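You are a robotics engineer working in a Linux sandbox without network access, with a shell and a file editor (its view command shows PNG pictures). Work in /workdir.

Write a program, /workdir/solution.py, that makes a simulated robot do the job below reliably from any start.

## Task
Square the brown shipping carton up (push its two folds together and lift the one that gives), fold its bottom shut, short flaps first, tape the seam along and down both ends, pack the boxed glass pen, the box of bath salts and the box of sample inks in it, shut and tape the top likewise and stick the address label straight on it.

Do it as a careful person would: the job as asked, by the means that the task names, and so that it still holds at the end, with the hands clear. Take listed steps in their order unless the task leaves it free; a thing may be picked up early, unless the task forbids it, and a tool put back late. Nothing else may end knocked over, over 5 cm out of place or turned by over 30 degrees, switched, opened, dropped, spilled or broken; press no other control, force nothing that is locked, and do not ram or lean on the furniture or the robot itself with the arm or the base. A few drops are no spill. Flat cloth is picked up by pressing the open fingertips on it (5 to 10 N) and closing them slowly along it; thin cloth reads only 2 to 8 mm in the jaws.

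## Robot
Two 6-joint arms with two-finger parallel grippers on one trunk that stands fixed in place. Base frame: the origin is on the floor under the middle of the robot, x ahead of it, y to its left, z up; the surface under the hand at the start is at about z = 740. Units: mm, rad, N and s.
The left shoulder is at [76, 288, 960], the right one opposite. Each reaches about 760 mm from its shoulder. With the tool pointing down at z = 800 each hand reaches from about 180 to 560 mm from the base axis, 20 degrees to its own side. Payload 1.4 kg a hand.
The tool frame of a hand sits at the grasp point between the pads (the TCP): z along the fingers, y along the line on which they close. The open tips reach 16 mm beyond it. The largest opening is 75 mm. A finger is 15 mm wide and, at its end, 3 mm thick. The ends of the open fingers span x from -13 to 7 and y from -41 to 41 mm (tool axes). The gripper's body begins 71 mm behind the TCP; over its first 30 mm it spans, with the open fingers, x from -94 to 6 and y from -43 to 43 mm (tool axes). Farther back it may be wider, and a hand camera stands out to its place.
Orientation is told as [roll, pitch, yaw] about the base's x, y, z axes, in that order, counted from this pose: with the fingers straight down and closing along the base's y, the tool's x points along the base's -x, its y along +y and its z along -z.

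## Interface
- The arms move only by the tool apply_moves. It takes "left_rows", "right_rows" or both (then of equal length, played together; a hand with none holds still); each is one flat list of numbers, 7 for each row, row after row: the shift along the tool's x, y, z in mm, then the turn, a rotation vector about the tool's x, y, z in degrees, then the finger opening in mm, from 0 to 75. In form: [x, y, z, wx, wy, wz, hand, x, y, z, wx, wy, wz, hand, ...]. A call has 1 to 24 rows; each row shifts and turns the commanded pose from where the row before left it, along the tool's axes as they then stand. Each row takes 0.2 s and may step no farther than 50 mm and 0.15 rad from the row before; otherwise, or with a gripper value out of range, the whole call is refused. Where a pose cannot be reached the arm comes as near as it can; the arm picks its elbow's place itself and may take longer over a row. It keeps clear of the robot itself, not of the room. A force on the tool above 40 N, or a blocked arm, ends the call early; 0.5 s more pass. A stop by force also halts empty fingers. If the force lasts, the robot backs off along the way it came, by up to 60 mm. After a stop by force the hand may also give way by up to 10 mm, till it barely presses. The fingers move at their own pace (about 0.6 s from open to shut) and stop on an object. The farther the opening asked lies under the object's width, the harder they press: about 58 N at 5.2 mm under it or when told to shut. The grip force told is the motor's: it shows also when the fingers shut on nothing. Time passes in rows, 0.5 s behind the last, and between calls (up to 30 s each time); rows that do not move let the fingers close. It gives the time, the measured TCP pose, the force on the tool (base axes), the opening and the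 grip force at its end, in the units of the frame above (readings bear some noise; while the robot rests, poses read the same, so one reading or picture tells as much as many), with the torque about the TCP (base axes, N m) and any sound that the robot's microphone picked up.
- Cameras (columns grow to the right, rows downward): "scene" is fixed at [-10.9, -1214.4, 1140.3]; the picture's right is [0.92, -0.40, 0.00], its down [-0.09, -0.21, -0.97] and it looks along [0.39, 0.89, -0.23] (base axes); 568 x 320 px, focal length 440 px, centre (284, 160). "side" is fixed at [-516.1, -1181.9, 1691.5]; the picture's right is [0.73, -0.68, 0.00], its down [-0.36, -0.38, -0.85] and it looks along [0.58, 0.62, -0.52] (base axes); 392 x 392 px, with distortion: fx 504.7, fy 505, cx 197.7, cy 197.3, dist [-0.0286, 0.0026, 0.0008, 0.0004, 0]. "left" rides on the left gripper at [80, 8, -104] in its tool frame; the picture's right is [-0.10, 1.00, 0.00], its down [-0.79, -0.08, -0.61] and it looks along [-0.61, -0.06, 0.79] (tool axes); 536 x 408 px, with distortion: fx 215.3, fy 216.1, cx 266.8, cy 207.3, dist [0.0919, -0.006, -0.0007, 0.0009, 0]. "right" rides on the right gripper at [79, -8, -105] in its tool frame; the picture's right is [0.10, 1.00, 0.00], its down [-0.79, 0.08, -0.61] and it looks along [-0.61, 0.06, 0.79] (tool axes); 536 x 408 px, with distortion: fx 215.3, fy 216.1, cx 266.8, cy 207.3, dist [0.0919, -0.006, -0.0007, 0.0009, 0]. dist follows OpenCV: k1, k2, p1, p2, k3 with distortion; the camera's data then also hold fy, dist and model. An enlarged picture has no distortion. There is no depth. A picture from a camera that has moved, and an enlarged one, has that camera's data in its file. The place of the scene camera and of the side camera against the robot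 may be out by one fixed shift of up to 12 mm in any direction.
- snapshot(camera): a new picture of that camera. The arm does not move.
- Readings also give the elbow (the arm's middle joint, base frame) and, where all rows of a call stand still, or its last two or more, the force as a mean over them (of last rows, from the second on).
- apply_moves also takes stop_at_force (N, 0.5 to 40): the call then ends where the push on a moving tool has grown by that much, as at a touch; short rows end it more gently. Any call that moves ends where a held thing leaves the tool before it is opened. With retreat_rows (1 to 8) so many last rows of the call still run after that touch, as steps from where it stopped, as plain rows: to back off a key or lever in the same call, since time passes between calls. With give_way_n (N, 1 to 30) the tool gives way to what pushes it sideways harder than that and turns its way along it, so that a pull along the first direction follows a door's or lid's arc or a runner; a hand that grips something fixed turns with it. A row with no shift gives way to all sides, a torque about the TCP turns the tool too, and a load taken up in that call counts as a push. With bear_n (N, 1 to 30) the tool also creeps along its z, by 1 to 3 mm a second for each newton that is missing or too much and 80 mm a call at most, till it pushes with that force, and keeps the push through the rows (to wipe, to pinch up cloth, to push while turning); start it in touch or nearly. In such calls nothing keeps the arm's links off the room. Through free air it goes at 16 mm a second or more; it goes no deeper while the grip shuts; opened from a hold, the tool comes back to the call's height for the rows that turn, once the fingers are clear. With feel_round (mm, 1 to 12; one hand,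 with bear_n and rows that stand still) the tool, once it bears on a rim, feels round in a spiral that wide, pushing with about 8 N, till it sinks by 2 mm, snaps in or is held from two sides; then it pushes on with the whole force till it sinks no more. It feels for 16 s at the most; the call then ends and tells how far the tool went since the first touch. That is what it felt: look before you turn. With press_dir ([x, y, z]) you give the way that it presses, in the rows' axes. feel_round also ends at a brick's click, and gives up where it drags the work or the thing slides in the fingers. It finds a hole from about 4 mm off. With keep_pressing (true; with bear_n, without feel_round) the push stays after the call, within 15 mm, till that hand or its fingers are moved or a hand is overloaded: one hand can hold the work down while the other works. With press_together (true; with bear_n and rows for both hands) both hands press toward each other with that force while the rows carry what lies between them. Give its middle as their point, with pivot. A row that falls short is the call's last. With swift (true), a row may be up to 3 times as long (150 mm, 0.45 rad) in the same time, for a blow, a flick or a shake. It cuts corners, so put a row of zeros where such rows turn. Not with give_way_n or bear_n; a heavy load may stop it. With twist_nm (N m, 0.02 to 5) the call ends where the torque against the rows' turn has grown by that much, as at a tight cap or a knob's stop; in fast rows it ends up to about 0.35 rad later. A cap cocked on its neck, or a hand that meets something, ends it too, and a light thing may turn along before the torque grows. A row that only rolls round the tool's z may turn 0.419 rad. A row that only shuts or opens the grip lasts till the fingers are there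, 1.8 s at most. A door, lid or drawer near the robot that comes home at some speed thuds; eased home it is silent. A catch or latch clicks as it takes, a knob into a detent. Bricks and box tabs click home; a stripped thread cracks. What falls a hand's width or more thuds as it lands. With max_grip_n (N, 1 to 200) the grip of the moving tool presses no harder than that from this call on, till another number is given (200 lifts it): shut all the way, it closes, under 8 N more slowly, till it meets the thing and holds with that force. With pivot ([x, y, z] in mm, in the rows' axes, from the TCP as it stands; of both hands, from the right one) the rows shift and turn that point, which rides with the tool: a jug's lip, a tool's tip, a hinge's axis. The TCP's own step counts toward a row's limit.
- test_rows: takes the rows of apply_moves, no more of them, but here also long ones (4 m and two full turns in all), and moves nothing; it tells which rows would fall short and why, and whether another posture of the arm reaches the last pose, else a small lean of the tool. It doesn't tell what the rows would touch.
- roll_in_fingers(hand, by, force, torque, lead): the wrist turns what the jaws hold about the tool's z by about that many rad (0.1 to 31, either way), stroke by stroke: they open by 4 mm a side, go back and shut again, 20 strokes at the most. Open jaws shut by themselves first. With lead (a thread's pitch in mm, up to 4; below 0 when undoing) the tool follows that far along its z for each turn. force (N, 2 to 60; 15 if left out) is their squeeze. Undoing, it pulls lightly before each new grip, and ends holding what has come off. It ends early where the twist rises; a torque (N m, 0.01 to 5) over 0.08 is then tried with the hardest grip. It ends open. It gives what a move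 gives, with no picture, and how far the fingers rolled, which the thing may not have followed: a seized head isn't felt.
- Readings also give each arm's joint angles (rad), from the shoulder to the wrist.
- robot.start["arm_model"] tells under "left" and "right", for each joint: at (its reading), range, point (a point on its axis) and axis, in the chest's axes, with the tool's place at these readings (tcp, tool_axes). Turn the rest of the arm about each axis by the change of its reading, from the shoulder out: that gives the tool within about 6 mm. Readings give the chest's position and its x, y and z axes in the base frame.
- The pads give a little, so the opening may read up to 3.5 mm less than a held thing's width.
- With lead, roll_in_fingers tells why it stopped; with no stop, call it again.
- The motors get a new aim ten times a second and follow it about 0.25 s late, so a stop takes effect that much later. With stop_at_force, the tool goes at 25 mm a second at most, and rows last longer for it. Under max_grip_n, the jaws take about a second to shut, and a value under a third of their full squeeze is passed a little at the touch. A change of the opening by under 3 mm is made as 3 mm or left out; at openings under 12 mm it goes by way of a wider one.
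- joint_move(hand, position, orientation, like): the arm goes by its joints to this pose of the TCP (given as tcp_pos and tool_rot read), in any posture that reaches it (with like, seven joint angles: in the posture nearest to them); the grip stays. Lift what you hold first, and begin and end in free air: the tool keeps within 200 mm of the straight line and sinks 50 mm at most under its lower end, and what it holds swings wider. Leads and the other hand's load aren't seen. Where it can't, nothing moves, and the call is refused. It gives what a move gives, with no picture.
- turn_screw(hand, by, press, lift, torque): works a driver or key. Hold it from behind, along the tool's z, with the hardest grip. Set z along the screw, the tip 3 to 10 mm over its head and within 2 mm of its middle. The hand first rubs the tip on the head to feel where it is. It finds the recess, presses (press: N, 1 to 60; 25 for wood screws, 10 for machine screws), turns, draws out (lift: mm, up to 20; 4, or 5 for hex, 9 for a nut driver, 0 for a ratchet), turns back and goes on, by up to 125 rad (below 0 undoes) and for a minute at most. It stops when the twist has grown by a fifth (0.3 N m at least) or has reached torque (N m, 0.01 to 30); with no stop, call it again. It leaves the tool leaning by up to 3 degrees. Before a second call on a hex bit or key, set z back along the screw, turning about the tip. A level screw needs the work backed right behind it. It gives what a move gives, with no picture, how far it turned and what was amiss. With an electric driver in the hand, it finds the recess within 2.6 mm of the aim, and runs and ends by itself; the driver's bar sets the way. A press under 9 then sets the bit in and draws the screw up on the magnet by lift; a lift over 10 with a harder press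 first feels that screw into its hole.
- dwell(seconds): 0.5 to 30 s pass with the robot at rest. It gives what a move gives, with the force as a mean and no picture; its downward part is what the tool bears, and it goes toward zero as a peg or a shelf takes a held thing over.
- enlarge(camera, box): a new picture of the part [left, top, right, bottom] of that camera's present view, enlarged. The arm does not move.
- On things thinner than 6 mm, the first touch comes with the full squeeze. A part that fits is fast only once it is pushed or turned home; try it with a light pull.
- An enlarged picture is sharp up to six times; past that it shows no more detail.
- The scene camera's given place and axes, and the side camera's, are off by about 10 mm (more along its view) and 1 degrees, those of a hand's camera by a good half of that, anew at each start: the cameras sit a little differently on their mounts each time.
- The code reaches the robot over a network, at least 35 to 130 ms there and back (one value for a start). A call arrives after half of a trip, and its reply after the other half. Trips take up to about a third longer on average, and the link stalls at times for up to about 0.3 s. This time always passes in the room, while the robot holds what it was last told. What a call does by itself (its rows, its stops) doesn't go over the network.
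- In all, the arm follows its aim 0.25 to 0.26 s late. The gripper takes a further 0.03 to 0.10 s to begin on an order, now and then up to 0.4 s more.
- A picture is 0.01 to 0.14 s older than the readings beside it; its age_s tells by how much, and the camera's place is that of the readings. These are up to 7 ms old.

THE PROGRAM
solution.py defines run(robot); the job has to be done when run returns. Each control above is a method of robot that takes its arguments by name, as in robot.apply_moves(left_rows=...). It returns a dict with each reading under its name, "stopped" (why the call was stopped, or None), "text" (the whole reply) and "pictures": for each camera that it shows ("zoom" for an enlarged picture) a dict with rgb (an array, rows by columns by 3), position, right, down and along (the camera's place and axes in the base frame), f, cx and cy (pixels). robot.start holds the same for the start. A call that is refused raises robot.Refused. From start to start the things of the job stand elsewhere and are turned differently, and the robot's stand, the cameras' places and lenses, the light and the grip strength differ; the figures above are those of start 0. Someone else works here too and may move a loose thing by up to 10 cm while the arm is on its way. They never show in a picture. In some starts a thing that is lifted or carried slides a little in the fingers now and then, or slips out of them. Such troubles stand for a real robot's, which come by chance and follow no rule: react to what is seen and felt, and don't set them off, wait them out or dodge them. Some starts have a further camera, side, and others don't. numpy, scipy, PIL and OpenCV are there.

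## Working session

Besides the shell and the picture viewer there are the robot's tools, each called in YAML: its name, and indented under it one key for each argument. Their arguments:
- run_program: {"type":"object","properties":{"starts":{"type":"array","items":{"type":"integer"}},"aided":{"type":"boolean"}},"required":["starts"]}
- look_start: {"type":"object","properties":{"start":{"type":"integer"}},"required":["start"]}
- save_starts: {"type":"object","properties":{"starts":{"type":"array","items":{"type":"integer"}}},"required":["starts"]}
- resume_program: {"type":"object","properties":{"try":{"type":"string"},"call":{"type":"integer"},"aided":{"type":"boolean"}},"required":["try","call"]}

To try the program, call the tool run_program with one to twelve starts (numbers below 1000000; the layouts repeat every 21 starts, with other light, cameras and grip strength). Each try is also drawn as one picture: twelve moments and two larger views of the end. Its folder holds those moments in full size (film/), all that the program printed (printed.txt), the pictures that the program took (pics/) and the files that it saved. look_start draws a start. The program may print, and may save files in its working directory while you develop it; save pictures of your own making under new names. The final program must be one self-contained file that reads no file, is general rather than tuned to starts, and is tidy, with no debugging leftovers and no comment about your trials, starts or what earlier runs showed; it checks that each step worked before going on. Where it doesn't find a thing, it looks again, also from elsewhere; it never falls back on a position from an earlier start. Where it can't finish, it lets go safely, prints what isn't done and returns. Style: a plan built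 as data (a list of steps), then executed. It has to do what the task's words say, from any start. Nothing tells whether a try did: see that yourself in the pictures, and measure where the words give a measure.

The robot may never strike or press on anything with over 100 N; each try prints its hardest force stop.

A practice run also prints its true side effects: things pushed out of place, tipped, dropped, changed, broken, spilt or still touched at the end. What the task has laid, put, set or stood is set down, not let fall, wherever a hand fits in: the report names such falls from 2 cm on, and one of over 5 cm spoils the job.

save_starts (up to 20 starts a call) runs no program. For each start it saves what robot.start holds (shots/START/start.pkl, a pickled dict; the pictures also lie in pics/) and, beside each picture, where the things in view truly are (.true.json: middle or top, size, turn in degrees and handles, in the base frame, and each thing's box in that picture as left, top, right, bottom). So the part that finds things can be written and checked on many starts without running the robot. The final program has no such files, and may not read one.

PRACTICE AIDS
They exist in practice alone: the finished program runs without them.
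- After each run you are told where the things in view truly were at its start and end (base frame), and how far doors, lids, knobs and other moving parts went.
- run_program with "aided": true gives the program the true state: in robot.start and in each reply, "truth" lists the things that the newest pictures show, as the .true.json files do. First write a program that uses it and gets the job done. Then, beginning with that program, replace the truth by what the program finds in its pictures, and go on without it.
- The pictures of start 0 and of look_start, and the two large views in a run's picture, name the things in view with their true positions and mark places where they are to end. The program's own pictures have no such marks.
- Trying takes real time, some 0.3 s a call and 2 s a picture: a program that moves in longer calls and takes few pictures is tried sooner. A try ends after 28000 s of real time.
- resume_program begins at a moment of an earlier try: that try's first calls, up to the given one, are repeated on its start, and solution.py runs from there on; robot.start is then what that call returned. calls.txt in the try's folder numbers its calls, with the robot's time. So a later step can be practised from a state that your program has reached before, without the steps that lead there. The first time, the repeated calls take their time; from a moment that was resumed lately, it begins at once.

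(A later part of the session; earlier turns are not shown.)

```bash
cd /workdir && grep -n "def plan_folding" -A48 src_old_077/handling.py | cut -c1-200; cat src/sight.py
```

```text
256:    def plan_folding(self, carton, walls):
257-        """How the closed fingertips fold the upper flaps of the short or the long walls, or None."""
258-        creasing, end = CREASINGS[walls], carton.up
259-        flaps = {arm: (carton.short_wall(arm.side) if walls == SHORT_WALLS else carton.long_wall(arm.side), end) for arm in self.rig.arms}
260-        start = min(min(carton.flaps[flap] for flap in flaps.values()), 80)
261-        angles = np.linspace(start, creasing.last, 2 + int((creasing.last - start) / 18))
262-        stages = [carton.folded(walls, end, angle) for angle in angles]
263-        tracks = {arm: [(apply(face, [creasing.place * arm.side, BOARD / 2, np.interp(angle, *creasing.radii)]), face[:3, 1])
264-                        for angle in angles for face in [carton.flap(*flap, angle)]] for arm, flap in flaps.items()}
265-        ways = self.plan_touches(tracks, stages, away=(14, 0), lean=80, weight=4, turns=COARSE_TURNS, steady=False)
266-        return ways and Fold(ways, flaps, angles, creasing, {arm: carton.flap(*flap, 0) for arm, flap in flaps.items()})
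267-
268-    def push_flaps(self, plan, angle, thrusts):
269-        """Takes the fingertips to where the flaps have this angle. The thrusts are given in the flaps' frames."""
270-        place = np.interp(angle, plan.angles, np.arange(len(plan.angles)))
271-        k = min(int(place), len(plan.angles) - 2)
272-        turns = {arm: crease[:3, :3] @ rot(X, angle) for arm, crease in plan.creases.items()}
273-        self.rig.straight({arm: blend(way.poses[k + 1], way.poses[k + 2], place - k) for arm, way in plan.ways.items()},
274-                          {arm: turns[arm] @ thrusts[arm] for arm in turns}, rows=2)
275-        return turns
276-
277-    def fold(self, plan, hold=4):
278-        """Folds two flaps toward each other step by step, holds them for their creases to set, and lets them spring back.
279-
280-        Tells whether they went all the way."""
281-        (start, last), walls = plan.angles[[0, -1]], [wall for wall, _ in plan.flaps.values()]
282-        self.expect(self.carton.folded(walls, self.carton.up, SET * last), bent=list(plan.flaps.values()))
283-        self.go_to(plan.ways)
284-        extras = {arm: np.zeros(3) for arm in plan.ways}
285-        self.push_flaps(plan, start, extras)
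286-        for angle in [*np.linspace(start, last, int((last - start) / 7))[1:], *[last] * hold]:
287-            moment = np.interp(angle - start, *plan.creasing.moments)
288-            for _ in range(4):
289-                thrusts = {arm: extra - Y * moment / np.interp(angle, *plan.creasing.radii) for arm, extra in extras.items()}
290-                turns = self.push_flaps(plan, angle, thrusts)
291-                lags = {arm: arm.lag() for arm in extras}
292-                extras = {arm: np.clip(extras[arm] + 0.6 * lags[arm][1] @ turns[arm], -9, 9) for arm in extras}
293-                worst = max(np.linalg.norm(error) for error, _ in lags.values())
294-                if worst < (4 if angle == last else 7):
295-                    break
296-            if worst > 14:
297-                break
298-            if angle == last:
299-                self.rig.call("dwell", seconds=2)
300-        self.note("folded", angle)
301-        for back, share in zip(np.linspace(angle, max(SET * angle - 6, start), 5)[1:], (0.6, 0.3, 0.1, 0)):
302-            self.push_flaps(plan, back, {arm: share * thrust for arm, thrust in thrusts.items()})
303-        self.place_carton(self.carton.folded(walls, self.carton.up, max(SET * angle, start)))
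304-        self.rig.straight({arm: shifted(arm.target, 22 * unit(Z + (crease[:3, :3] @ rot(X, back))[:, 1])) for arm, crease in plan.creases.items()})
# ----------------------------------------------------------------------------------------------------------------------
# Finding things in pictures
# ----------------------------------------------------------------------------------------------------------------------

TABLE_SIZE = np.array([700.0, 1300])
AREAS = [("left", (250, 550), (-50, 420)), ("left", (450, 780), (-120, 380)), ("right", (250, 600), (-780, -420)),
         ("right", (450, 800), (-780, -250)), ("right", (250, 700), (-450, 0))]


def steps_across(picture, image, frames, length):
    """For each frame, by how much an image of the table grows across a line along the frame's y, summed along that line."""
    points = frames[:, None] @ np.array([[side, y, 0, 1] for side in (-7, 7) for y in np.linspace(0, length, 60)])[..., None]
    points = points[..., :3, 0].reshape(len(frames), 2, -1, 3)
    steps = np.diff(sample(cv2.blur(image, (3, 3)), picture.pixels(points)), axis=1)[:, 0]
    return (np.clip(steps, -0.1, 0.1) * picture.shows(points).all(axis=1)).sum(axis=1)


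def find_table(pictures, nearest):
    """The frame at the near right corner of the table, on which something lies at this distance ahead."""
    fronts = np.array([flat(x, -250, yaw) @ pose(-650 * Y) for x in np.arange(120, nearest + 25, 4) for yaw in np.arange(-4, 4.1, 0.8)])
    front = fronts[sum(steps_across(picture, picture.like("grey") / 4, fronts, 1200) for picture in pictures).argmax()]
    corners = np.array([front @ pose(Y * y) for y in np.arange(-160, 161, 5)])
    sides = sum(np.abs(steps_across(picture, channel, corners @ flat(0, y, -90, 0), 600)) for picture in pictures
                for channel in np.moveaxis(np.log(picture.colour), -1, 0) for y in (0, TABLE_SIZE[1]))
    return corners[sides.argmax()]


def board_face(frame):
    return [Box(frame @ pose(r=rot(Y, 28)), [0, -210, 0], [3, 210, 300])]


def find_board(pictures, table):
    """The frame in the middle of the foot of the board with the instructions, or None."""
    frames = [nudged(table, [450, TABLE_SIZE[1] / 2, yaw]) for yaw in (-6, 0, 6)]
    frame = sweep(pictures[::2], "white", board_face, frames, 180, 15)
    fit = fit_outline(pictures, "white", lambda x: board_face(nudged(frame, x)), [15, 15, 5], searches=(12, 6, 3))
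    return nudged(frame, fit.x) if fit.share > 0.5 and fit.count > 100 else None


def room_boxes(table, board):
    """The board with its stand, and the wall beyond the table's left edge."""
    return [Box(board @ pose(r=rot(Y, 28)), [-6, -218, -20], [40, 218, 310]), Box(board, [90, -218, 0], [300, 218, 200]),
            Box(table, [-600, TABLE_SIZE[1] + 70, -700], [900, 1700, 1300])]


def best_views(pictures, points, count=2):
    """The pictures that show most of these points from nearest."""
    def worth(picture):
        return picture.shows(points).mean() ** 2 / np.linalg.norm(points.mean(axis=0) - picture.frame[:3, 3])
    return [picture for picture in sorted(pictures, key=worth, reverse=True)[:count] if worth(picture) > 0]


def refined(thing, pictures, frame, others=()):
    """Where a thing lies that is expected within 15 mm of a frame, or None."""
    pictures = best_views(pictures, np.vstack([box.corners() for box in thing.marks(frame)[-2:]]))
    if not pictures:
        return None
    frame = sweep(pictures, thing.colour, thing.marks, [nudged(frame, [0, 0, yaw]) for yaw in (0, -5, 5, -10, 10)], 12, 4)
    fit = fit_outline(pictures, thing.colour, lambda x: thing.marks(nudged(frame, x)), [15, 15, 10], [*others, *thing.shades(frame)])
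    return nudged(frame, fit.x) if fit.share > 0.72 and fit.count > 20 and fit.spread.max() < 2.5 else None


def found_near(thing, pictures, frame, reach, others=()):
    """Where a thing lies that may be turned in any way, within so many mm of a frame, or None."""
    views = best_views(pictures, frame[:3, 3] + SIGNS * [reach, reach, 0], 3)
    frame = sweep(views, thing.colour, thing.marks, [nudged(frame, [0, 0, yaw]) for yaw in thing.yaws], reach, 10)
    return refined(thing, pictures, frame, others)


def fit_grasp(picture, thing, grasp):
    """The grasp, near to this one, in which a hand's picture shows the thing that it holds; or None."""
    for _ in range(2):
        frame = picture.tool @ inv(grasp)
        fit = fit_outline([picture], thing.colour, lambda x: thing.marks(frame @ grasp @ twist(x) @ inv(grasp)),
                          [4, 1, 4, 0.5, 2.5, 0.5], thing.shades(frame), (7, 4, 3))
        grasp = grasp @ inv(twist(fit.x))
    return grasp if fit.share > 0.8 and fit.count > 12 else None


def patches(picture, colour, height, others):
    """The patches of a colour that may be things with their tops at this height, as their numbers of pixels and their middles."""
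    mask = (picture.like(colour) > (0.85 if colour == "white" else 0.6)) & ~picture.hidden
    _, _, stats, middles = cv2.connectedComponentsWithStats(mask.astype(np.uint8))
    counts, middles, eye = stats[:, cv2.CC_STAT_AREA], picture.on_plane(np.nan_to_num(middles), height), picture.frame[:3, 3]
    areas = counts * (((middles - eye) @ picture.frame[:3, 2]) / picture.focal[0]) ** 2
    good = (counts > 50) & (areas > 700) & (areas < 22000) & np.all([box.entry(eye, middles - eye) > 1.3 for box in others], axis=0)
    return list(zip(counts[good], middles[good]))


def varied(carton, x):
    """The carton shifted on the table, turned, sheared and with its flaps bent, by the numbers in x."""
    result = carton.copy(corner=carton.corner + x[3]).at(carton.site + x[:3])
    result.flaps = {flap: angle + by for (flap, angle), by in zip(carton.flaps.items(), x[4:])}
    return result


def fit_carton(pictures, carton, others):
    """Lays the carton's outline on pictures. Gives the carton and the fit."""
    loose = 4.0 if carton.corner > 8 else 0.1
    spread = [15, 15, 6, 2 * loose, *(loose if angle < 70 else 0.1 for angle in carton.flaps.values())]
    fit = fit_outline(pictures, "card", lambda x: varied(carton, x).boxes(), spread, others)
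    return varied(carton, fit.x), fit


def flap_angle(pictures, carton, flap, expected):
    """The angle at which the free edges of a flap lie best on edges in the pictures."""
    angles, half = np.arange(-20, 111, 1.5), (WIDTH if flap[0] in SHORT_WALLS else LENGTH) / 2 - 3
    rims = [(np.linspace([6 - half, 0, FLAP], [half - 6, 0, FLAP], 14), Z)]
    rims += [(np.linspace([side * half, 0, 35], [side * half, 0, FLAP - 4], 7), side * X) for side in (-1, 1)]
    others, scores = [box for name, box in carton.panels().items() if name != flap], np.zeros(len(angles))
    for (rim, outward), picture in product(rims, pictures):
        points = np.array([apply(carton.flap(*flap, angle), rim + np.multiply.outer([-4, 3], outward)[:, None]) for angle in angles])
        eye = picture.frame[:3, 3]
        shown = picture.shows(points).all(axis=1) & ~np.any([box.entry(eye, points[:, 0] - eye) < 0.98 for box in others], axis=0)
        steps = np.diff(sample(picture.brightness, picture.pixels(points)), axis=1)[:, 0]
        scores += np.abs((np.clip(steps, -0.2, 0.2) * shown).sum(axis=1))
    return angles[(gaussian_filter1d(scores, 1) * (1 + 0.4 * np.exp(-((angles - expected) / 10) ** 2))).argmax()]


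class Sight:
    """Finds the things on the table, and the carton, with the hands' cameras."""

    def __init__(self, rig):
        self.rig, self.table = rig, None

    def on_table(self, points, margin=0.0):
        local = apply(inv(self.table), points)[..., :2]
        return ((local > margin) & (local < TABLE_SIZE - margin)).all(axis=-1)

    def place(self, thing, frame):
        thing.frame = frame
        self.rig.obstacles[thing.name] = thing.boxes(frame)

    def scan(self, hand, xs, ys):
        """A picture of a part of the table."""
        points = np.array([[x, y, TABLE + 20] for x in np.linspace(*xs, 4) for y in np.linspace(*ys, 4)])
        return self.rig.watch(getattr(self.rig, hand), points, (280, 480), (45, 90))

    def spot(self, thing, pictures):
        """Searches pictures for a thing anywhere on the table. Gives its frame, or None."""
        found = [patch for picture in pictures for patch in patches(picture, thing.colour, TABLE + thing.size[2], self.rig.obstacles["room"])]
        tried = []
        for _, near in sorted(found, key=lambda patch: -patch[0]):
            if len(tried) < 5 and self.on_table(near, -30) and all(np.linalg.norm(near - place) > 50 for place in tried):
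                tried.append(near)
                frame = found_near(thing, pictures, thing.lying(*near[:2], 0), max(0.35 * thing.size[0], 50), self.rig.besides(thing.name, "unseen"))
                if frame is not None:
                    return frame
        return None

    def search(self, thing, pictures=()):
        """Finds a thing in these pictures or else in new ones, first of the place where it was."""
        areas = AREAS * 2
        if thing.frame is not None:
            x, y = thing.frame[:2, 3]
            areas = [("left" if y > -100 else "right", (x - 130, x + 130), (y - 130, y + 130))] * 2 + AREAS
        frame = self.spot(thing, pictures)
        if frame is None:
            frame = first((self.spot(thing, [self.scan(*area)]) for area in areas), f"the {thing.name} is not found")
        self.place(thing, frame)

    def relook(self, arm, thing):
        """Looks at a thing from where the hand is. Tells whether it lies where it was thought to."""
        before, pictures = thing.frame, [self.rig.look(arm)]
        frame = refined(thing, pictures, before, self.rig.besides(thing.name, "unseen"))
        if frame is None:
            self.search(thing, pictures)
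        else:
            self.place(thing, frame)
        distance, angle = gap(before, thing.frame)
        return frame is not None and distance < 7 and angle < 5

    def inspect(self, arm, thing):
        """Looks at a thing from above."""
        self.rig.watch(arm, thing.marks(thing.frame)[0].corners(), (150, 230), (55, 85))
        self.relook(arm, thing)

    def grasp_of(self, arm, thing):
        """How the hand's camera sees it hold a thing, or None."""
        picture, grasp = self.rig.look(arm), thing.grasp if thing.seen_grasp is None else thing.seen_grasp
        found = fit_grasp(picture, thing, grasp)
        if found is None and thing.seen_grasp is not None:
            frames = [picture.tool @ pose(r=rot(Y, angle)) @ inv(grasp) for angle in (0, -6, 6, -12, 12, -20, 20)]
            frame = sweep([picture], thing.colour, thing.marks, frames, 21, 3, picture.tool[:3, [0, 2]].T)
            found = fit_grasp(picture, thing, inv(frame) @ picture.tool)
        return found

    def carton_in(self, pictures, guesses):
        """The carton as these pictures show it, or None. It is taken to be much like one of the guesses."""
        others, best = self.rig.besides("carton"), (0.7, None)
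        for reach, step, yaws in ((20, 5, range(-6, 7, 3)), (140, 14, range(-42, 43, 7))):
            for guess in guesses:
                frames = [guess.at(guess.site + [0, 0, yaw]).frame for yaw in yaws]
                frame = sweep(pictures, "card", lambda frame: guess.copy(frame).boxes(), frames, reach, step)
                carton, fit = fit_carton(pictures, guess.copy(frame), others)
                if fit.count > 60 and fit.share > best[0]:
                    best = fit.share, carton
                if best[0] > 0.88:
                    break
            if best[1]:
                return best[1]
        return None

    def measure(self, guesses, flaps=()):
        """Finds the carton, and the angles of these flaps, in a picture of each hand's camera."""
        for farther in (0, 50, 110):
            pictures = [self.rig.watch(arm, guesses[0].corners(), (290 + farther, 400 + farther), (40, 75)) for arm in self.rig.arms]
            carton = self.carton_in(pictures, guesses)
            if carton:
                carton.flaps.update({flap: flap_angle(pictures, carton, flap, guesses[0].flaps[flap]) for flap in flaps})
                return carton
        raise Trouble("the carton is not found")

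    def taped(self, carton):
        """Whether tape, which is redder than the card, runs along the whole seam and down both ends."""
        seam = seam_of(carton)
        for arm in self.rig.arms:
            end = -arm.side * (LENGTH / 2 + BOARD)
            stations = np.array([[x, 0, 0] for x in np.linspace(0, 0.92 * end, 6)] + [[end, 0, -z] for z in (12, 20, 28)])
            points = apply(seam, stations + np.multiply.outer([-7, 7, -48, 48], Y)[:, None])
            bearing, seen = heading(seam[:3, 0] * end), np.zeros(len(stations), bool)
            for elevations, swing in (((25, 48), 45), ((45, 62), 35), ((15, 35), 65), ((30, 70), 70)):
                picture = self.rig.watch(arm, points[:, 2:].reshape(-1, 3), (190, 330), elevations, (bearing - swing, bearing + swing))
                redness = sample(cv2.blur(picture.tint[..., 0], (3, 3)), picture.pixels(points))
                seen |= picture.shows(points).all(axis=0) & (redness[:2].min(axis=0) > redness[2:].mean(axis=0) + 0.045)
                if seen.all():
                    break
            if seen.sum() < len(seen) - 1:
                return False
        return True

    def inside(self, arm, thing, carton):
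        """Whether a thing shows through the carton's opening."""
        picture, mouth = self.rig.look(arm), seam_of(carton)
        v, u = np.nonzero((picture.like(thing.colour) > 0.5) & ~picture.hidden)
        if len(u) < 150:
            return False
        places = apply(inv(mouth), picture.on_plane(np.column_stack([u, v]), thing.frame[2, 3] + thing.size[2] / 2))
        return (np.abs(places[:, :2]) < [LENGTH / 2, WIDTH / 2]).all(axis=1).sum() > 150
```

```bash
cd /workdir && head -c 600 runs/076_start6/trace.txt; echo; awk '$1>=262 && $1<=298' runs/076_start6/trace.txt | cut -c1-200 | head -40
```

```text
1 0s +0.9 find_mounts>_look_saved>look | l [341 195 938] e[0. 0. 0.] 0.0d L0.0 F[-2  0  0] w75 
2 0s +0.8 find_mounts>_look_saved>look | r [261 -75 960] e[0. 0. 0.] 0.0d L0.0 F[-1  0 -1] w75 
3 0s +0.8 calibrate>_look_saved>look | r [261 -75 960] e[0. 0. 0.] 0.0d L0.0 F[-1  0 -1] w75 
4 0s +0.8 calibrate>_look_saved>look | l [341 195 938] e[0. 0. 0.] 0.0d L0.0 F[-2  0  0] w75 
5 3s +0.9 calibrate>park>travel | l [293 271 998] e[-0.2 -1.3  2. ] 0.2d L0.0 F[ 4 -2  5] w75 
6 6s +1.5 work>calibrate>travel | r [ 334 -372  937] e[ 1.4 -1.7  0.6] 0.3d L0.0 F[0 2 0] w75 
7 0s +0.9 calibrate>_look_save
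262 509s +0.4 fold>go_to>settle | l [493 -94 986] e[ 0.6 -0.2 -1. ] 0.2d L0.8 F[-4  1  0] w0 
263 0s +0.6 _note>_look_saved>look | l [493 -94 986] e[ 0.6 -0.2 -1. ] 0.2d L0.8 F[-4  1  0] w0 
264 0s +0.6 _note>_look_saved>look | r [ 344 -215  986] e[-0.1  0.1 -0.6] 0.2d L0.5 F[ 2 -1  1] w0 
265 510s +0.5 fold>push_flaps>straight | l [ 481 -103  976] e[ -0.4  -0.8 -10.8] 1.1d L0.8 F[13 -4  0] w0 | r [ 354 -206  980] e[-1.2  0.2 -6.5] 0.9d L0.5 F[-2 -1 -1] w0 
266 512s +0.9 fold>push_flaps>straight | l [ 476 -107  978] e[ 0.   0.5 -8.7] 1.0d L0.8 F[ 3  1 -1] w0 | r [ 360 -201  980] e[-1.8  0.2 -5.7] 1.0d L0.5 F[-5 -3 -1] w0 
267 513s +1.1 fold>push_flaps>straight | l [ 476 -107  978] e[ 0.4  0.3 -7.9] 0.7d L0.8 F[13 -2 -1] w0 | r [ 362 -201  984] e[ 0.   0.1 -2.2] 0.5d L0.5 F[-4 -2 -2] w0 
268 514s +1.1 fold>push_flaps>straight | l [ 476 -107  977] e[ 0.4  0.3 -8.9] 0.7d L0.8 F[ 7  1 -2] w0 | r [ 363 -201  986] e[ 1.1  0.  -0.3] 0.2d L0.5 F[-3 -3  1] w0 
269 515s +1.0 fold>push_flaps>straight | l [ 475 -108  978] e[-0.6 -0.4 -7.7] 0.7d L0.8 F[ 4  1 -4] w0 | r [ 363 -201  985] e[ 0.8  0.  -0.6] 0.3d L0.5 F[-3 -2 -1] w0 
270 516s +1.1 fold>push_flaps>straight | l [ 468 -110  982] e[-1.5  1.8 -3.6] 0.6d L0.8 F[-2  6 -3] w0 | r [ 369 -197  989] e[ 1.1 -0.4  3.6] 1.1d L0.5 F[-7 -5  0] w0 
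271 517s +1.0 fold>push_flaps>straight | l [ 462 -119  983] e[-2.6 -2.2  0. ] 1.2d L0.8 F[16  1  0] w0 | r [ 375 -190  988] e[1.7 2.2 6.4] 1.7d L0.5 F[-9 -4  0] w0 
272 518s +1.0 fold>push_flaps>straight | l [ 458 -122  982] e[-1.1 -1.2  1.7] 1.5d L0.8 F[13  1  2] w0 | r [ 380 -186  981] e[0.3 1.1 2.2] 0.9d L0.5 F[-6 -4  2] w0 
273 519s +1.0 fold>push_flaps>straight | l [ 455 -124  983] e[0.9 0.6 7.1] 1.8d L0.8 F[11  2  1] w0 | r [ 383 -183  974] e[-1.1  0.7 -0. ] 1.1d L0.5 F[-7 -1  1] w0 
274 520s +1.0 fold>push_flaps>straight | l [ 454 -125  981] e[ 0.2 -0.3  5.2] 1.5d L0.8 F[9 2 3] w0 | r [ 383 -183  973] e[-1.4  1.  -0.9] 0.7d L0.5 F[-6 -2  2] w0 
275 521s +1.0 fold>push_flaps>straight | l [ 425 -136  943] e[-24.8  -7.3 -29. ] 5.5d L0.8 F[ 8 -3  0] w0 | r [ 392 -184  970] e[ 3.2 -3.9  0.8] 1.0d L0.5 F[-4  0  0] w0 
276 522s +1.1 fold>push_flaps>straight | l [ 418 -139  951] e[-31.4 -10.5 -21.3] 6.4d L0.8 F[ 6 -4  0] w0 | r [ 394 -182  972] e[ 5.4 -2.3  2.7] 1.3d L0.5 F[-4 -1  1] w0 
277 524s +0.9 fold>push_flaps>straight | l [ 432 -133  962] e[-17.7  -4.7  -9.7] 3.9d L0.8 F[ 1 -1 -2] w0 | r [ 394 -181  972] e[ 5.3 -0.8  2.7] 1.2d L0.5 F[-4 -1  1] w0 
278 524s +0.8 fold>push_flaps>straight | l [ 442 -130  968] e[-7.9 -2.  -3.8] 1.7d L0.8 F[-2  1 -2] w0 | r [ 394 -181  972] e[ 5.3 -0.8  3. ] 1.2d L0.5 F[-1 -1  2] w0 
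279 526s +0.8 fold>push_flaps>straight | l [ 446 -134  969] e[-0.1 -2.8  2.9] 1.5d L0.8 F[ 7 -4  0] w0 | r [ 397 -178  967] e[ 4.3 -0.8  3.5] 2.0d L0.5 F[ 0 -2  2] w0 
280 527s +0.8 fold>push_flaps>straight | l [ 444 -137  962] e[ 2.  -2.2  1.9] 1.0d L0.8 F[ 0  1 -3] w0 | r [ 398 -175  959] e[ 2.7 -0.5  1.7] 1.3d L0.5 F[-3 -2  2] w0 
281 528s +0.8 fold>push_flaps>straight | l [ 442 -140  968] e[ 2.7 -3.6 14.6] 2.4d L0.8 F[0 1 1] w0 | r [ 397 -170  952] e[-0.4  2.4  1.8] 1.2d L0.5 F[-4 -2  0] w0 
282 529s +0.8 fold>push_flaps>straight | l [ 441 -138  962] e[ 1.8 -1.2  8.3] 1.1d L0.8 F[ 4 -3  3] w0 | r [ 398 -170  952] e[-0.2  2.1  1.5] 1.0d L0.5 F[-3  0  2] w0 
283 530s +0.7 fold>push_flaps>straight | l [ 441 -137  958] e[ 1.5 -0.9  4.9] 0.8d L0.8 F[-1  2  1] w0 | r [ 397 -170  952] e[-0.6  2.   1.4] 0.9d L0.5 F[-3 -1  2] w0 
284 531s +0.8 fold>push_flaps>straight | l [ 437 -137  943] e[ 0.3  1.4 -3.3] 0.3d L0.8 F[-4  5 -2] w0 | r [ 398 -171  942] e[-2.1 -0.6 -1.4] 0.9d L0.5 F[-1  0  2] w0 
285 532s +0.7 fold>push_flaps>straight | l [ 436 -139  941] e[0.1 0.  1.7] 0.4d L0.8 F[ 4 -2  2] w0 | r [ 399 -170  940] e[-1.6  0.3  4.1] 1.0d L0.5 F[ 1 -1  6] w0 
286 533s +0.8 fold>push_flaps>straight | l [ 436 -142  935] e[ 0.5 -1.8  3.3] 0.8d L0.8 F[1 0 2] w0 | r [ 400 -167  934] e[-0.6  2.7  4.4] 1.5d L0.5 F[1 0 8] w0 
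287 534s +0.7 fold>push_flaps>straight | l [ 435 -141  931] e[-0.1 -0.7 -0.3] 0.5d L0.8 F[-3  4 -1] w0 | r [ 401 -167  932] e[0.1 2.8 2.8] 1.5d L0.5 F[1 1 7] w0 
288 536s +1.8 work>fold_long_flaps>fold 
289 538s +0.8 fold>push_flaps>straight | l [ 435 -141  932] e[-0.1 -0.7  0.2] 0.5d L0.8 F[-3  5  0] w0 | r [ 402 -167  929] e[ 0.8  3.  -0.1] 1.0d L0.5 F[0 0 5] w0 
290 540s +1.8 work>fold_long_flaps>fold 
291 541s +0.8 fold>push_flaps>straight | l [ 435 -141  932] e[-0.1 -0.7  0.2] 0.5d L0.8 F[-3  4 -1] w0 | r [ 402 -169  929] e[ 0.9  1.2 -0.7] 0.7d L0.5 F[0 0 3] w0 
292 544s +1.8 work>fold_long_flaps>fold 
293 545s +0.8 fold>push_flaps>straight | l [ 435 -141  932] e[-0.1 -0.7  0.2] 0.5d L0.8 F[-2  3  1] w0 | r [ 402 -169  929] e[ 0.9  1.2 -0.7] 0.7d L0.5 F[1 0 5] w0 
294 547s +1.7 work>fold_long_flaps>fold 
295 548s +0.8 fold>push_flaps>straight | l [ 435 -141  932] e[-0.4 -0.9  0.3] 0.5d L0.8 F[-1  0  0] w0 | r [ 401 -170  928] e[ 0.3  0.3 -1.4] 0.5d L0.5 F[-1  0  4] w0 
296 551s +1.7 work>fold_long_flaps>fold 
297 552s +0.8 fold>push_flaps>straight | l [ 436 -141  942] e[-0.9 -2.5  0.3] 0.6d L0.8 F[-6  3 -1] w0 | r [ 399 -171  938] e[-1.5 -0.  -0.6] 0.8d L0.5 F[ 4 -1  0] w0 
298 553s +0.8 fold>push_flaps>straight | l [ 438 -138  945] e[-1.  -0.7 -6.4] 0.4d L0.8 F[ 7 -7  2] w0 | r [ 397 -169  951] e[-1.   2.7  2.4] 0.9d L0.5 F[3 2 3] w0 
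```

```bash
cd /workdir && for f in $(grep -l "folded" runs/*/log.txt); do echo == $f; grep -B1 "\. folded" $f | grep -v "^--" | sed 's/l\[.*| //' | cut -c1-120; done 2>/dev/null | tail -90
```

```text
== runs/074_start3/log.txt
190 402s   . arrived [428.4, -169.2, 4.2] up-1.00 c88.3 [0,0,0,0] [0,0,1,0]
232 451s   . folded 148.0 [430.0, -170.9, 3.9] up-1.00 c87.7 [-2,151,-2,146] [0,0,1,0]
== runs/075_start3/log.txt
263 510s   . arrived [433.3, -166.2, 41.5] up-1.00 c91.5 [-2,91,-2,88] [0,0,1,0]
291 546s   . folded 90.0 [431.9, -167.6, 43.4] up-1.00 c90.3 [90,91,87,90] [2,0,1,0]
602 1034s   . arrived [444.6, -168.6, 2.3] up1.00 c90.1 [90,90,90,90] [-2,0,1,0]
635 1075s   . folded 148.0 [444.4, -168.6, 2.3] up1.00 c90.1 [90,90,90,90] [-2,147,1,149]
666 1132s   . arrived [446.5, -152.7, 36.8] up1.00 c90.1 [90,90,90,90] [-2,89,1,90]
694 1168s   . folded 90.0 [446.7, -152.7, 36.7] up1.00 c90.1 [90,90,90,90] [85,90,90,90]
== runs/076_start5/log.txt
234 439s   . arrived [424.7, -167.7, 5.3] up-1.00 c86.9 [0,0,0,0] [0,0,1,1]
271 482s   . folded 148.0 [424.4, -167.2, 5.2] up-1.00 c87.4 [-1,150,-1,145] [1,0,1,1]
298 534s   . arrived [430.5, -166.6, 39.7] up-1.00 c87.7 [-1,91,-1,88] [1,0,1,1]
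333 575s   . folded 90.0 [427.1, -167.1, 39.0] up-1.00 c87.4 [90,91,90,90] [5,0,3,1]
688 1119s   . arrived [435.1, -161.6, 5.7] up1.00 c87.4 [90,90,90,90] [1,0,1,1]
724 1162s   . folded 148.0 [435.1, -161.6, 5.7] up1.00 c87.4 [90,90,90,90] [0,150,0,148]
== runs/076_start6/log.txt
197 412s   . arrived [423.5, -169.3, 3.0] up-1.00 c88.5 [0,0,0,0] [0,0,0,0]
232 454s   . folded 148.0 [424.0, -175.0, 3.7] up-1.00 c88.4 [0,146,0,147] [0,0,1,0]
262 509s   . arrived [428.7, -170.7, 38.9] up-1.00 c90.6 [0,88,0,89] [0,0,1,0]
296 551s   . folded 90.0 [385.4, -213.6, 58.8] up-1.00 c87.4 [68,88,2,89] [3,0,0,0]
== runs/076_start7/log.txt
239 453s   . arrived [415.0, -167.6, 3.5] up-1.00 c89.6 [0,0,0,0] [0,0,1,0]
272 492s   . folded 148.0 [414.9, -171.0, 3.5] up-1.00 c88.6 [0,147,0,153] [1,0,0,0]
304 549s   . arrived [428.3, -171.6, 40.6] up-1.00 c91.6 [0,89,0,92] [1,0,0,0]
335 586s   . folded 90.0 [427.2, -174.1, 45.4] up-1.00 c88.1 [90,90,90,92] [4,0,4,0]
650 1066s   . arrived [452.2, -164.5, 3.4] up1.00 c89.4 [90,90,90,90] [-1,0,1,0]
684 1106s   . folded 148.0 [452.2, -164.4, 3.4] up1.00 c89.4 [90,90,90,90] [-1,147,1,150]
718 1164s   . arrived [448.1, -166.1, 34.4] up1.00 c89.4 [90,90,90,90] [-1,89,1,91]
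747 1199s   . folded 90.0 [448.1, -166.1, 34.4] up1.00 c89.4 [90,90,90,90] [90,90,90,91]
== runs/078_start6/log.txt
224 446s   . borne 6.0 [1.1, -3.5, -5.1] [0.3, 3.0, -1.2] [383.8, -194.5, 29.0] up-1.00 c36.0 [-3,0,0,6] [0,0,-1,0]
225 448s   . folded 6.0 [383.8, -194.7, 29.0] up-1.00 c35.9 [-3,0,0,6] [0,0,-1,0]
556 1049s   . borne 5.0 [-0.7, -1.6, 0.6] [-0.5, 3.1, -3.2] [468.6, -142.1, 31.6] up-1.00 c46.0 [-1,1,1,3] [-1,0,0,0]
557 1052s   . folded 5.0 [468.5, -142.3, 31.6] up-1.00 c46.0 [-1,1,1,3] [-1,0,0,0]
668 1245s   . borne 5.0 [1.0, -1.4, 0.6] [-0.9, 2.4, -4.4] [502.1, -114.9, 43.6] up-1.00 c47.0 [0,1,1,3] [-2,0,0,0]
669 1248s   . folded 5.0 [502.1, -114.8, 43.6] up-1.00 c47.0 [0,1,1,3] [-2,0,0,0]
== runs/079_start6/log.txt
291 540s   . borne 3.7 [-12.1, -11.7, 0.8] [10.9, 9.3, -14.9] [440.1, -161.9, 42.5] up-0.89 c87.4 [15,88,0,89] [0,0,10,-
291 540s   . folded 3.7 [440.1, -161.9, 42.5] up-0.89 c87.4 [15,88,0,89] [0,0,10,-1]
```

```bash
cd /workdir && cat src/arm.py
```

```text
# ----------------------------------------------------------------------------------------------------------------------
# The arms
# ----------------------------------------------------------------------------------------------------------------------

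HANDS = ("left", "right")
JOINTS = [0, 1, 3, 4, 5, 6]
STIFFNESS = np.array([80.0, 80, 80, 10, 10, 10])                  # N m per rad
FRICTION = np.radians([0.24, 0.65, 0.5, 0.4, 0.48, 0.4])          # how far a moving joint trails its aim
PLAY = np.radians([0.11, 0.045, 0.05, 0.04, 0.03, 0.07])          # how far a link trails its motor
SAG = np.radians([0, 0.045, 0, 0.3, 0.3, 0.3])                    # rad per N m
LINK_MASSES = np.array([1.4, 1.0, 0.45, 0.4, 0.9])
DRIFT = np.array([[4.3, 0, -0.75], [0, -2.0, 0], [0, 0.45, 0]])   # mm by which the tool shifts per degree of the wrist's offsets
ERROR_SPREAD = np.r_[0.5, 0.5, 0.5, 3, 3, 3, 3, 3, 4, 0.3, 0.3, 0.7, 0.7, 0.7, 0.3, 0.3, 0.3]   # joints, base, camera mount
FINGER = np.array([[-37.7, 0, -30], [-25.4, 0, -10], [-12.3, 0, 8], [-4, 0, 16], [6.2, 0.9, 16], [6.6, 2.7, 8],
                   [6, 6.7, -12], [6.6, 11, -24], [6.6, 16.1, -36], [5.9, 22, -48]])
FINGER_BASES = (np.array([[6.1, 22.6, -56], [6, 24.2, -70], [-25, 24.4, -70]]),
                np.array([[7.9, 22.8, -56], [6.4, 24, -62], [-25, 24, -62]]))
FINGER_BALLS = np.array([[3, 1.5, 12, 4], [-3, 1.5, 12, 4], [1, 2.5, 3, 5], [-10, 2.5, 3, 5], [0, 4, -10, 6],
                         [-18, 4, -10, 6], [-2, 7, -26, 8], [-26, 6, -26, 8], [-6, 11, -42, 12], [-36, 10, -44, 12],
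                         [-6, 12, -60, 12], [-32, 12, -60, 12], [-58, 12, -60, 12], [-82, 12, -62, 12]])
PALM_BALLS = np.array([[x, y, -86, 18] for x in (-78, -44, -10) for y in (-27, 0, 27)]
                      + [[-44, 0, -120, 36], [5, 0, -123, 9], [28, 0, -119, 9], [52, 0, -115, 9], [84, 0, -110, 22]])
TIP = np.array([1.0, 0, 16])
TIP_CORNERS = np.vstack([FINGER[2:6], FINGER[4:6] * [1, -1, 1]]) - TIP


def read_pose(reply, name):
    return pose(reply[name + "_tcp_pos"], Rotation.from_euler("xyz", reply[name + "_tool_rot"]).as_matrix() @ DOWN)


class Arm:
    """One arm. Its angles are those of its links; the motors read them with the errors found by calibration."""

    def __init__(self, name, start):
        self.name, self.side = name, 1 if name == "left" else -1
        model, chest = start["arm_model"][name], pose(start["chest position"], np.array(start["chest axes"]).T)
        tool = np.array(model["tool_axes"])
        low, high = np.array(model["range"])[JOINTS].T
        self.motors = Chain(np.array(model["at"])[JOINTS], apply(chest, np.array(model["point"])[JOINTS]),
                            np.array([chest[:3, :3] @ unit(model["axis"][j]) for j in JOINTS]),
                            chest @ pose(model["tcp"], axes(tool[2], tool[0])), low, high)
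        self.mount = pose([79.2, 7.7 * self.side, -104.5], axes([-0.61, -0.06 * self.side, 0.79], [-0.1 * self.side, 1, 0]))
        self.lens, self.grey = Picture(start["pictures"][name]), np.array([128.0, 126, 116])
        self.grip, self.mounted = 75.0, False
        self.adrift = False                                       # whether the robot's commanded pose may differ from the one sent
        self.unload()
        self.way = np.zeros(6)
        self.errors = np.zeros(len(ERROR_SPREAD))
        self.read(start)
        self.calibrate(self.errors)
        self.resume()

    def read(self, reply):
        self.reading = read_pose(reply, self.name)
        self.angles = np.array(reply[self.name + "_joint angles"])[JOINTS]
        self.force = np.array(reply[self.name + "_contact_force"])
        self.width = reply[self.name + "_grip_width"]

    def unload(self):
        """The hand holds nothing. A load has balls that fill it, a weight and a middle, in the tool's frame."""
        self.held, self.weight, self.middle = np.zeros((0, 4)), 0.0, np.zeros(3)

    def has_lost_load(self):
        return self.weight > 0 and self.width < 10

    @contextmanager
    def supposing(self, **state):
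        """For planning, lets the arm be in another state for a while."""
        before = {name: getattr(self, name) for name in state}
        vars(self).update(state)
        try:
            yield
        finally:
            vars(self).update(before)

    def resume(self):
        """Takes the place where the arm stands as its aim."""
        self.sent, self.goal, self.way = self.reading, self.q, np.zeros(6)
        self.relax()

    def relax(self):
        """Drops the pushes and the corrections that its aim holds."""
        self.lead, self.push, self.thrust = np.zeros(6), np.zeros(6), np.zeros(3)

    def base(self, errors):
        foot = pose(self.motors.points[0])
        return foot @ twist(np.r_[errors[6:11], 0]) @ inv(foot)

    def calibrate(self, errors):
        if hasattr(self, "goal"):
            self.goal = self.links(self.goal - self.offset(self.goal, self.errors), errors)
        self.errors, m, base = errors, self.motors, self.base(errors)
        offset, margin = np.radians(errors[:6]), np.array([0.1, 0.1, 0.08, 0.05, 0.05, 0.06])
        self.chain = Chain(m.q0, apply(base, m.points), m.spins @ base[:3, :3].T, base @ m.tool,
                           np.maximum(m.low + np.maximum(offset, 0) + margin, [-9, -9, 0.5, -9, -9, -9]), m.high + np.minimum(offset, 0) - margin)
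        self.camera = self.mount @ twist(errors[11:])
        p = self.chain.points
        crook = p[2] + 60 * unit(unit(p[2] - p[1]) + np.cross(unit(p[3] - p[2]), self.chain.spins[2]))
        links = [(1, p[1] + s * (p[2] - p[1]), 42) for s in (0, 0.25, 0.5, 0.75, 1)]
        links += [(2, crook + s * (p[3] - crook), 38) for s in np.linspace(0, 1, 6)]
        wrist = p[5] + self.chain.spins[5] * np.dot(p[4] - p[5], self.chain.spins[5])
        links += [(3, p[3], 42), (3, (p[3] + p[4]) / 2, 38), (3, wrist + 58 * unit(p[4] - wrist), 40), (4, wrist, 42)]
        self.link_of = np.array([j for j, _, _ in links])
        self.link_balls = np.array([[*centre, radius] for _, centre, radius in links])

    def drift(self, errors):
        return errors[3:6] @ DRIFT * [1, self.side, 1]

    def offset(self, q, errors):
        """How far links at these angles stand from what their motors read."""
        jacobian = self.motors.jacobians(q)[1][0] * np.c_[[1, 1, 1, 1300, 1300, 1300]]
        return np.radians(errors[:6]) + np.linalg.solve(jacobian @ jacobian.T + 2500 * np.eye(6), np.r_[self.drift(errors), 0, 0, 0]) @ jacobian

    def links(self, bent, errors):
        q = bent + self.offset(bent, errors)
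        for _ in range(2):
            q = 0.25 * q + 0.75 * (bent + self.offset(q, errors))
        return q

    def sag(self, q):
        """How far gravity bends each joint beyond its motor."""
        m = self.motors
        links = m.motions(q)[0]
        p = (links[:, :3, :3] @ m.points[..., None])[..., 0] + links[:, :3, 3]
        spins = (links[:, :3, :3] @ m.spins[..., None])[..., 0]
        middles = np.vstack([(p[1:4] + p[2:5]) / 2, p[5], apply(links[5] @ m.tool, [[-30, 0, -90], self.middle])])
        masses = np.triu(np.ones((6, 6)), -1) * np.r_[LINK_MASSES, self.weight / 9.81]
        moment = masses @ middles - masses.sum(axis=1, keepdims=True) * p
        return SAG * 9.81e-3 * (moment[:, 0] * spins[:, 1] - moment[:, 1] * spins[:, 0])

    @property
    def bent(self):
        """The links' angles, but for the calibrated offsets."""
        return self.angles + self.sag(self.angles) - PLAY * self.way

    @property
    def q(self):
        return self.links(self.bent, self.errors)

    @property
    def tool(self):
        return self.chain.forward(self.q)

    @property
    def target(self):
        return self.chain.forward(self.goal)

    def aim(self, q):
        """The pose to command so that the links come to these angles."""
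        motor = q - self.offset(q, self.errors)
        motor = motor - self.sag(motor) + (FRICTION + PLAY) * self.way + self.lead + self.push
        motor = motor + self.bend_for(q, self.weight * Z, self.middle)
        return self.motors.forward(np.clip(motor, self.motors.low + 0.01, self.motors.high - 0.01))

    def bend_for(self, q, force, at=TIP):
        """How far the joints' aims must lie ahead for a point of the tool to push with this force."""
        tools, jacobians = self.chain.jacobians(q)
        forces = np.broadcast_to(force, (len(tools), 3))
        wrenches = np.hstack([forces, np.cross(tools[:, :3, :3] @ at, forces)])
        return (wrenches[:, None] @ jacobians).reshape(np.shape(q)) * 1e-3 / STIFFNESS

    def lag(self, at=TIP):
        """How far a point of the tool is from where it is wanted."""
        return apply(self.target, at) - apply(self.tool, at)

    def force_for(self, shift):
        """The force that shifts the fingertips so far against the give of the joints."""
        bends = self.bend_for(np.tile(self.goal, (3, 1)), np.eye(3))
        return np.linalg.solve(1e3 * bends * STIFFNESS @ bends.T, shift)

    def hand_balls(self, grip=None):
        """The balls that fill the hand, those of the fingertips last."""
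        finger = FINGER_BALLS[::-1] + [0, (self.grip if grip is None else grip) / 2, 0, 0]
        return np.vstack([PALM_BALLS, np.stack([finger, finger * [1, -1, 1, 1]], axis=1).reshape(-1, 4)])

    def balls(self, qs, grip=None):
        """Centres and radii of the balls that fill the arm, the hand and what it holds, for rows of angles."""
        links = self.chain.motions(qs)
        hand = moved(self.chain.tool, np.vstack([self.held, self.hand_balls(grip)]))
        frames = links[:, self.link_of]
        arm = (frames[..., :3, :3] @ self.link_balls[:, :3, None])[..., 0] + frames[..., :3, 3]
        tool = hand[:, :3] @ links[:, 5, :3, :3].transpose(0, 2, 1) + links[:, 5, None, :3, 3]
        return np.concatenate([arm, tool], axis=1), np.r_[self.link_balls[:, 3], hand[:, 3]]

    def commanded_balls(self, qs, grip=None):
        """The balls as the robot's own guard against collisions takes them: by the motors' aims, wider, without the load."""
        if self.weight:
            qs = qs + self.bend_for(qs, self.weight * Z, self.middle)
        centres, radii = self.balls(qs - np.radians(self.errors[:6]), grip)
        links = len(self.link_balls)
        own = np.r_[:links, links + len(self.held):len(radii)]
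        return centres[:, own] - self.errors[6:9] - self.drift(self.errors), radii[own] + np.where(own < links, 11, 2)

    def finger_outline(self, opening):
        """The outline of both fingers as the hand's camera sees it, in the tool's frame, dark on its right."""
        outlines = []
        for base, side in zip(FINGER_BASES, (self.side, -self.side)):
            points = (np.vstack([FINGER, base]) + [0, opening / 2, 0]) * [1, side, 1]
            outlines.append(points if side > 0 else points[::-1])
        return outlines

    def find_mount(self, picture):
        """Finds where the camera sits on the hand from the outline of the open fingers."""
        outline = apply(inv(self.mount), np.vstack([chain_of(o) for o in self.finger_outline(self.width)]))
        darkness, picture.hidden[:] = -picture.rgb.mean(axis=2) / 70, False
        index, part = along(outline, 6)
        way = outline[index, 1] - outline[index, 0]
        points = outline[index, 0] + part[:, None] * way
        normal = (picture.project(points + 0.01 * way) - picture.project(points))[:, ::-1] * [-1, 1]
        normal *= 3 / np.linalg.norm(normal, axis=1, keepdims=True)
        shifts = np.mgrid[-14:14.1:1, -14:14.1:1, -21:21.1:1.5].reshape(3, -1).T
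        pixels = picture.project((points - shifts[:, None]).reshape(-1, 3)).reshape(len(shifts), -1, 2)
        soft = cv2.GaussianBlur(darkness, (0, 0), 1)
        contrast = np.clip(sample(soft, pixels + normal) - sample(soft, pixels - normal), -0.5, 0.5).mean(axis=1)
        x = np.r_[shifts[contrast.argmax()], 0, 0, 0]
        for search, scale in ((4, 0.8), (3, 0.5), (2, 0.3)):
            edges = Edges(picture, darkness, apply(inv(twist(x)), outline), search, 0.05, spacing=3)
            x, _ = solve(lambda x: edges.residuals(apply(inv(twist(x)), outline)), x, [6, 6, 8, 0.35, 0.35, 0.35], scale=scale)
        if edges.support(apply(inv(twist(x)), outline)).sum() > 0.65 * edges.expected.sum():
            self.mount, self.mounted = self.mount @ twist(x), True
            self.calibrate(self.errors)
        return self.mounted

    def own_mask(self, picture):
        """The pixels of the hand's camera that show the hand itself."""
        mask = np.zeros((picture.height, picture.width), np.uint8)
        corners = np.array([[x, y, z] for x in (8, -94) for y in (-46, 46) for z in (-60, -104)])
        for points in self.finger_outline(self.width) + [corners]:
            pixels = picture.project(apply(inv(self.camera), points))
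            cv2.fillConvexPoly(mask, cv2.convexHull(pixels.round().astype(np.int32)), 1)
        return cv2.dilate(mask, np.ones((9, 9), np.uint8)) > 0

    def aimed(self, eyes, at, rolls, above):
        """The tool's poses that put its camera at these eyes, with a point so many degrees above the picture's middle."""
        sights = unit(at - eyes)
        rights = unit(np.cross(unit((at - self.chain.points[0]) * [1, 1, 0]) + 0.6 * Z, sights))
        turns = np.stack([rights, np.cross(sights, rights), sights], axis=-1) @ spun(Z, np.radians(rolls)) @ spun(X, -np.radians(above))
        return poses_of(eyes, turns) @ inv(self.camera)

    def follow(self, poses):
        """Joint angles along a row of poses, or None where the arm cannot follow it."""
        qs, slack = self.chain.inverse(poses)
        return qs if slack.min() > -0.03 and np.abs(np.diff(np.vstack([self.goal, qs]), axis=0)).max() < 0.7 else None
```

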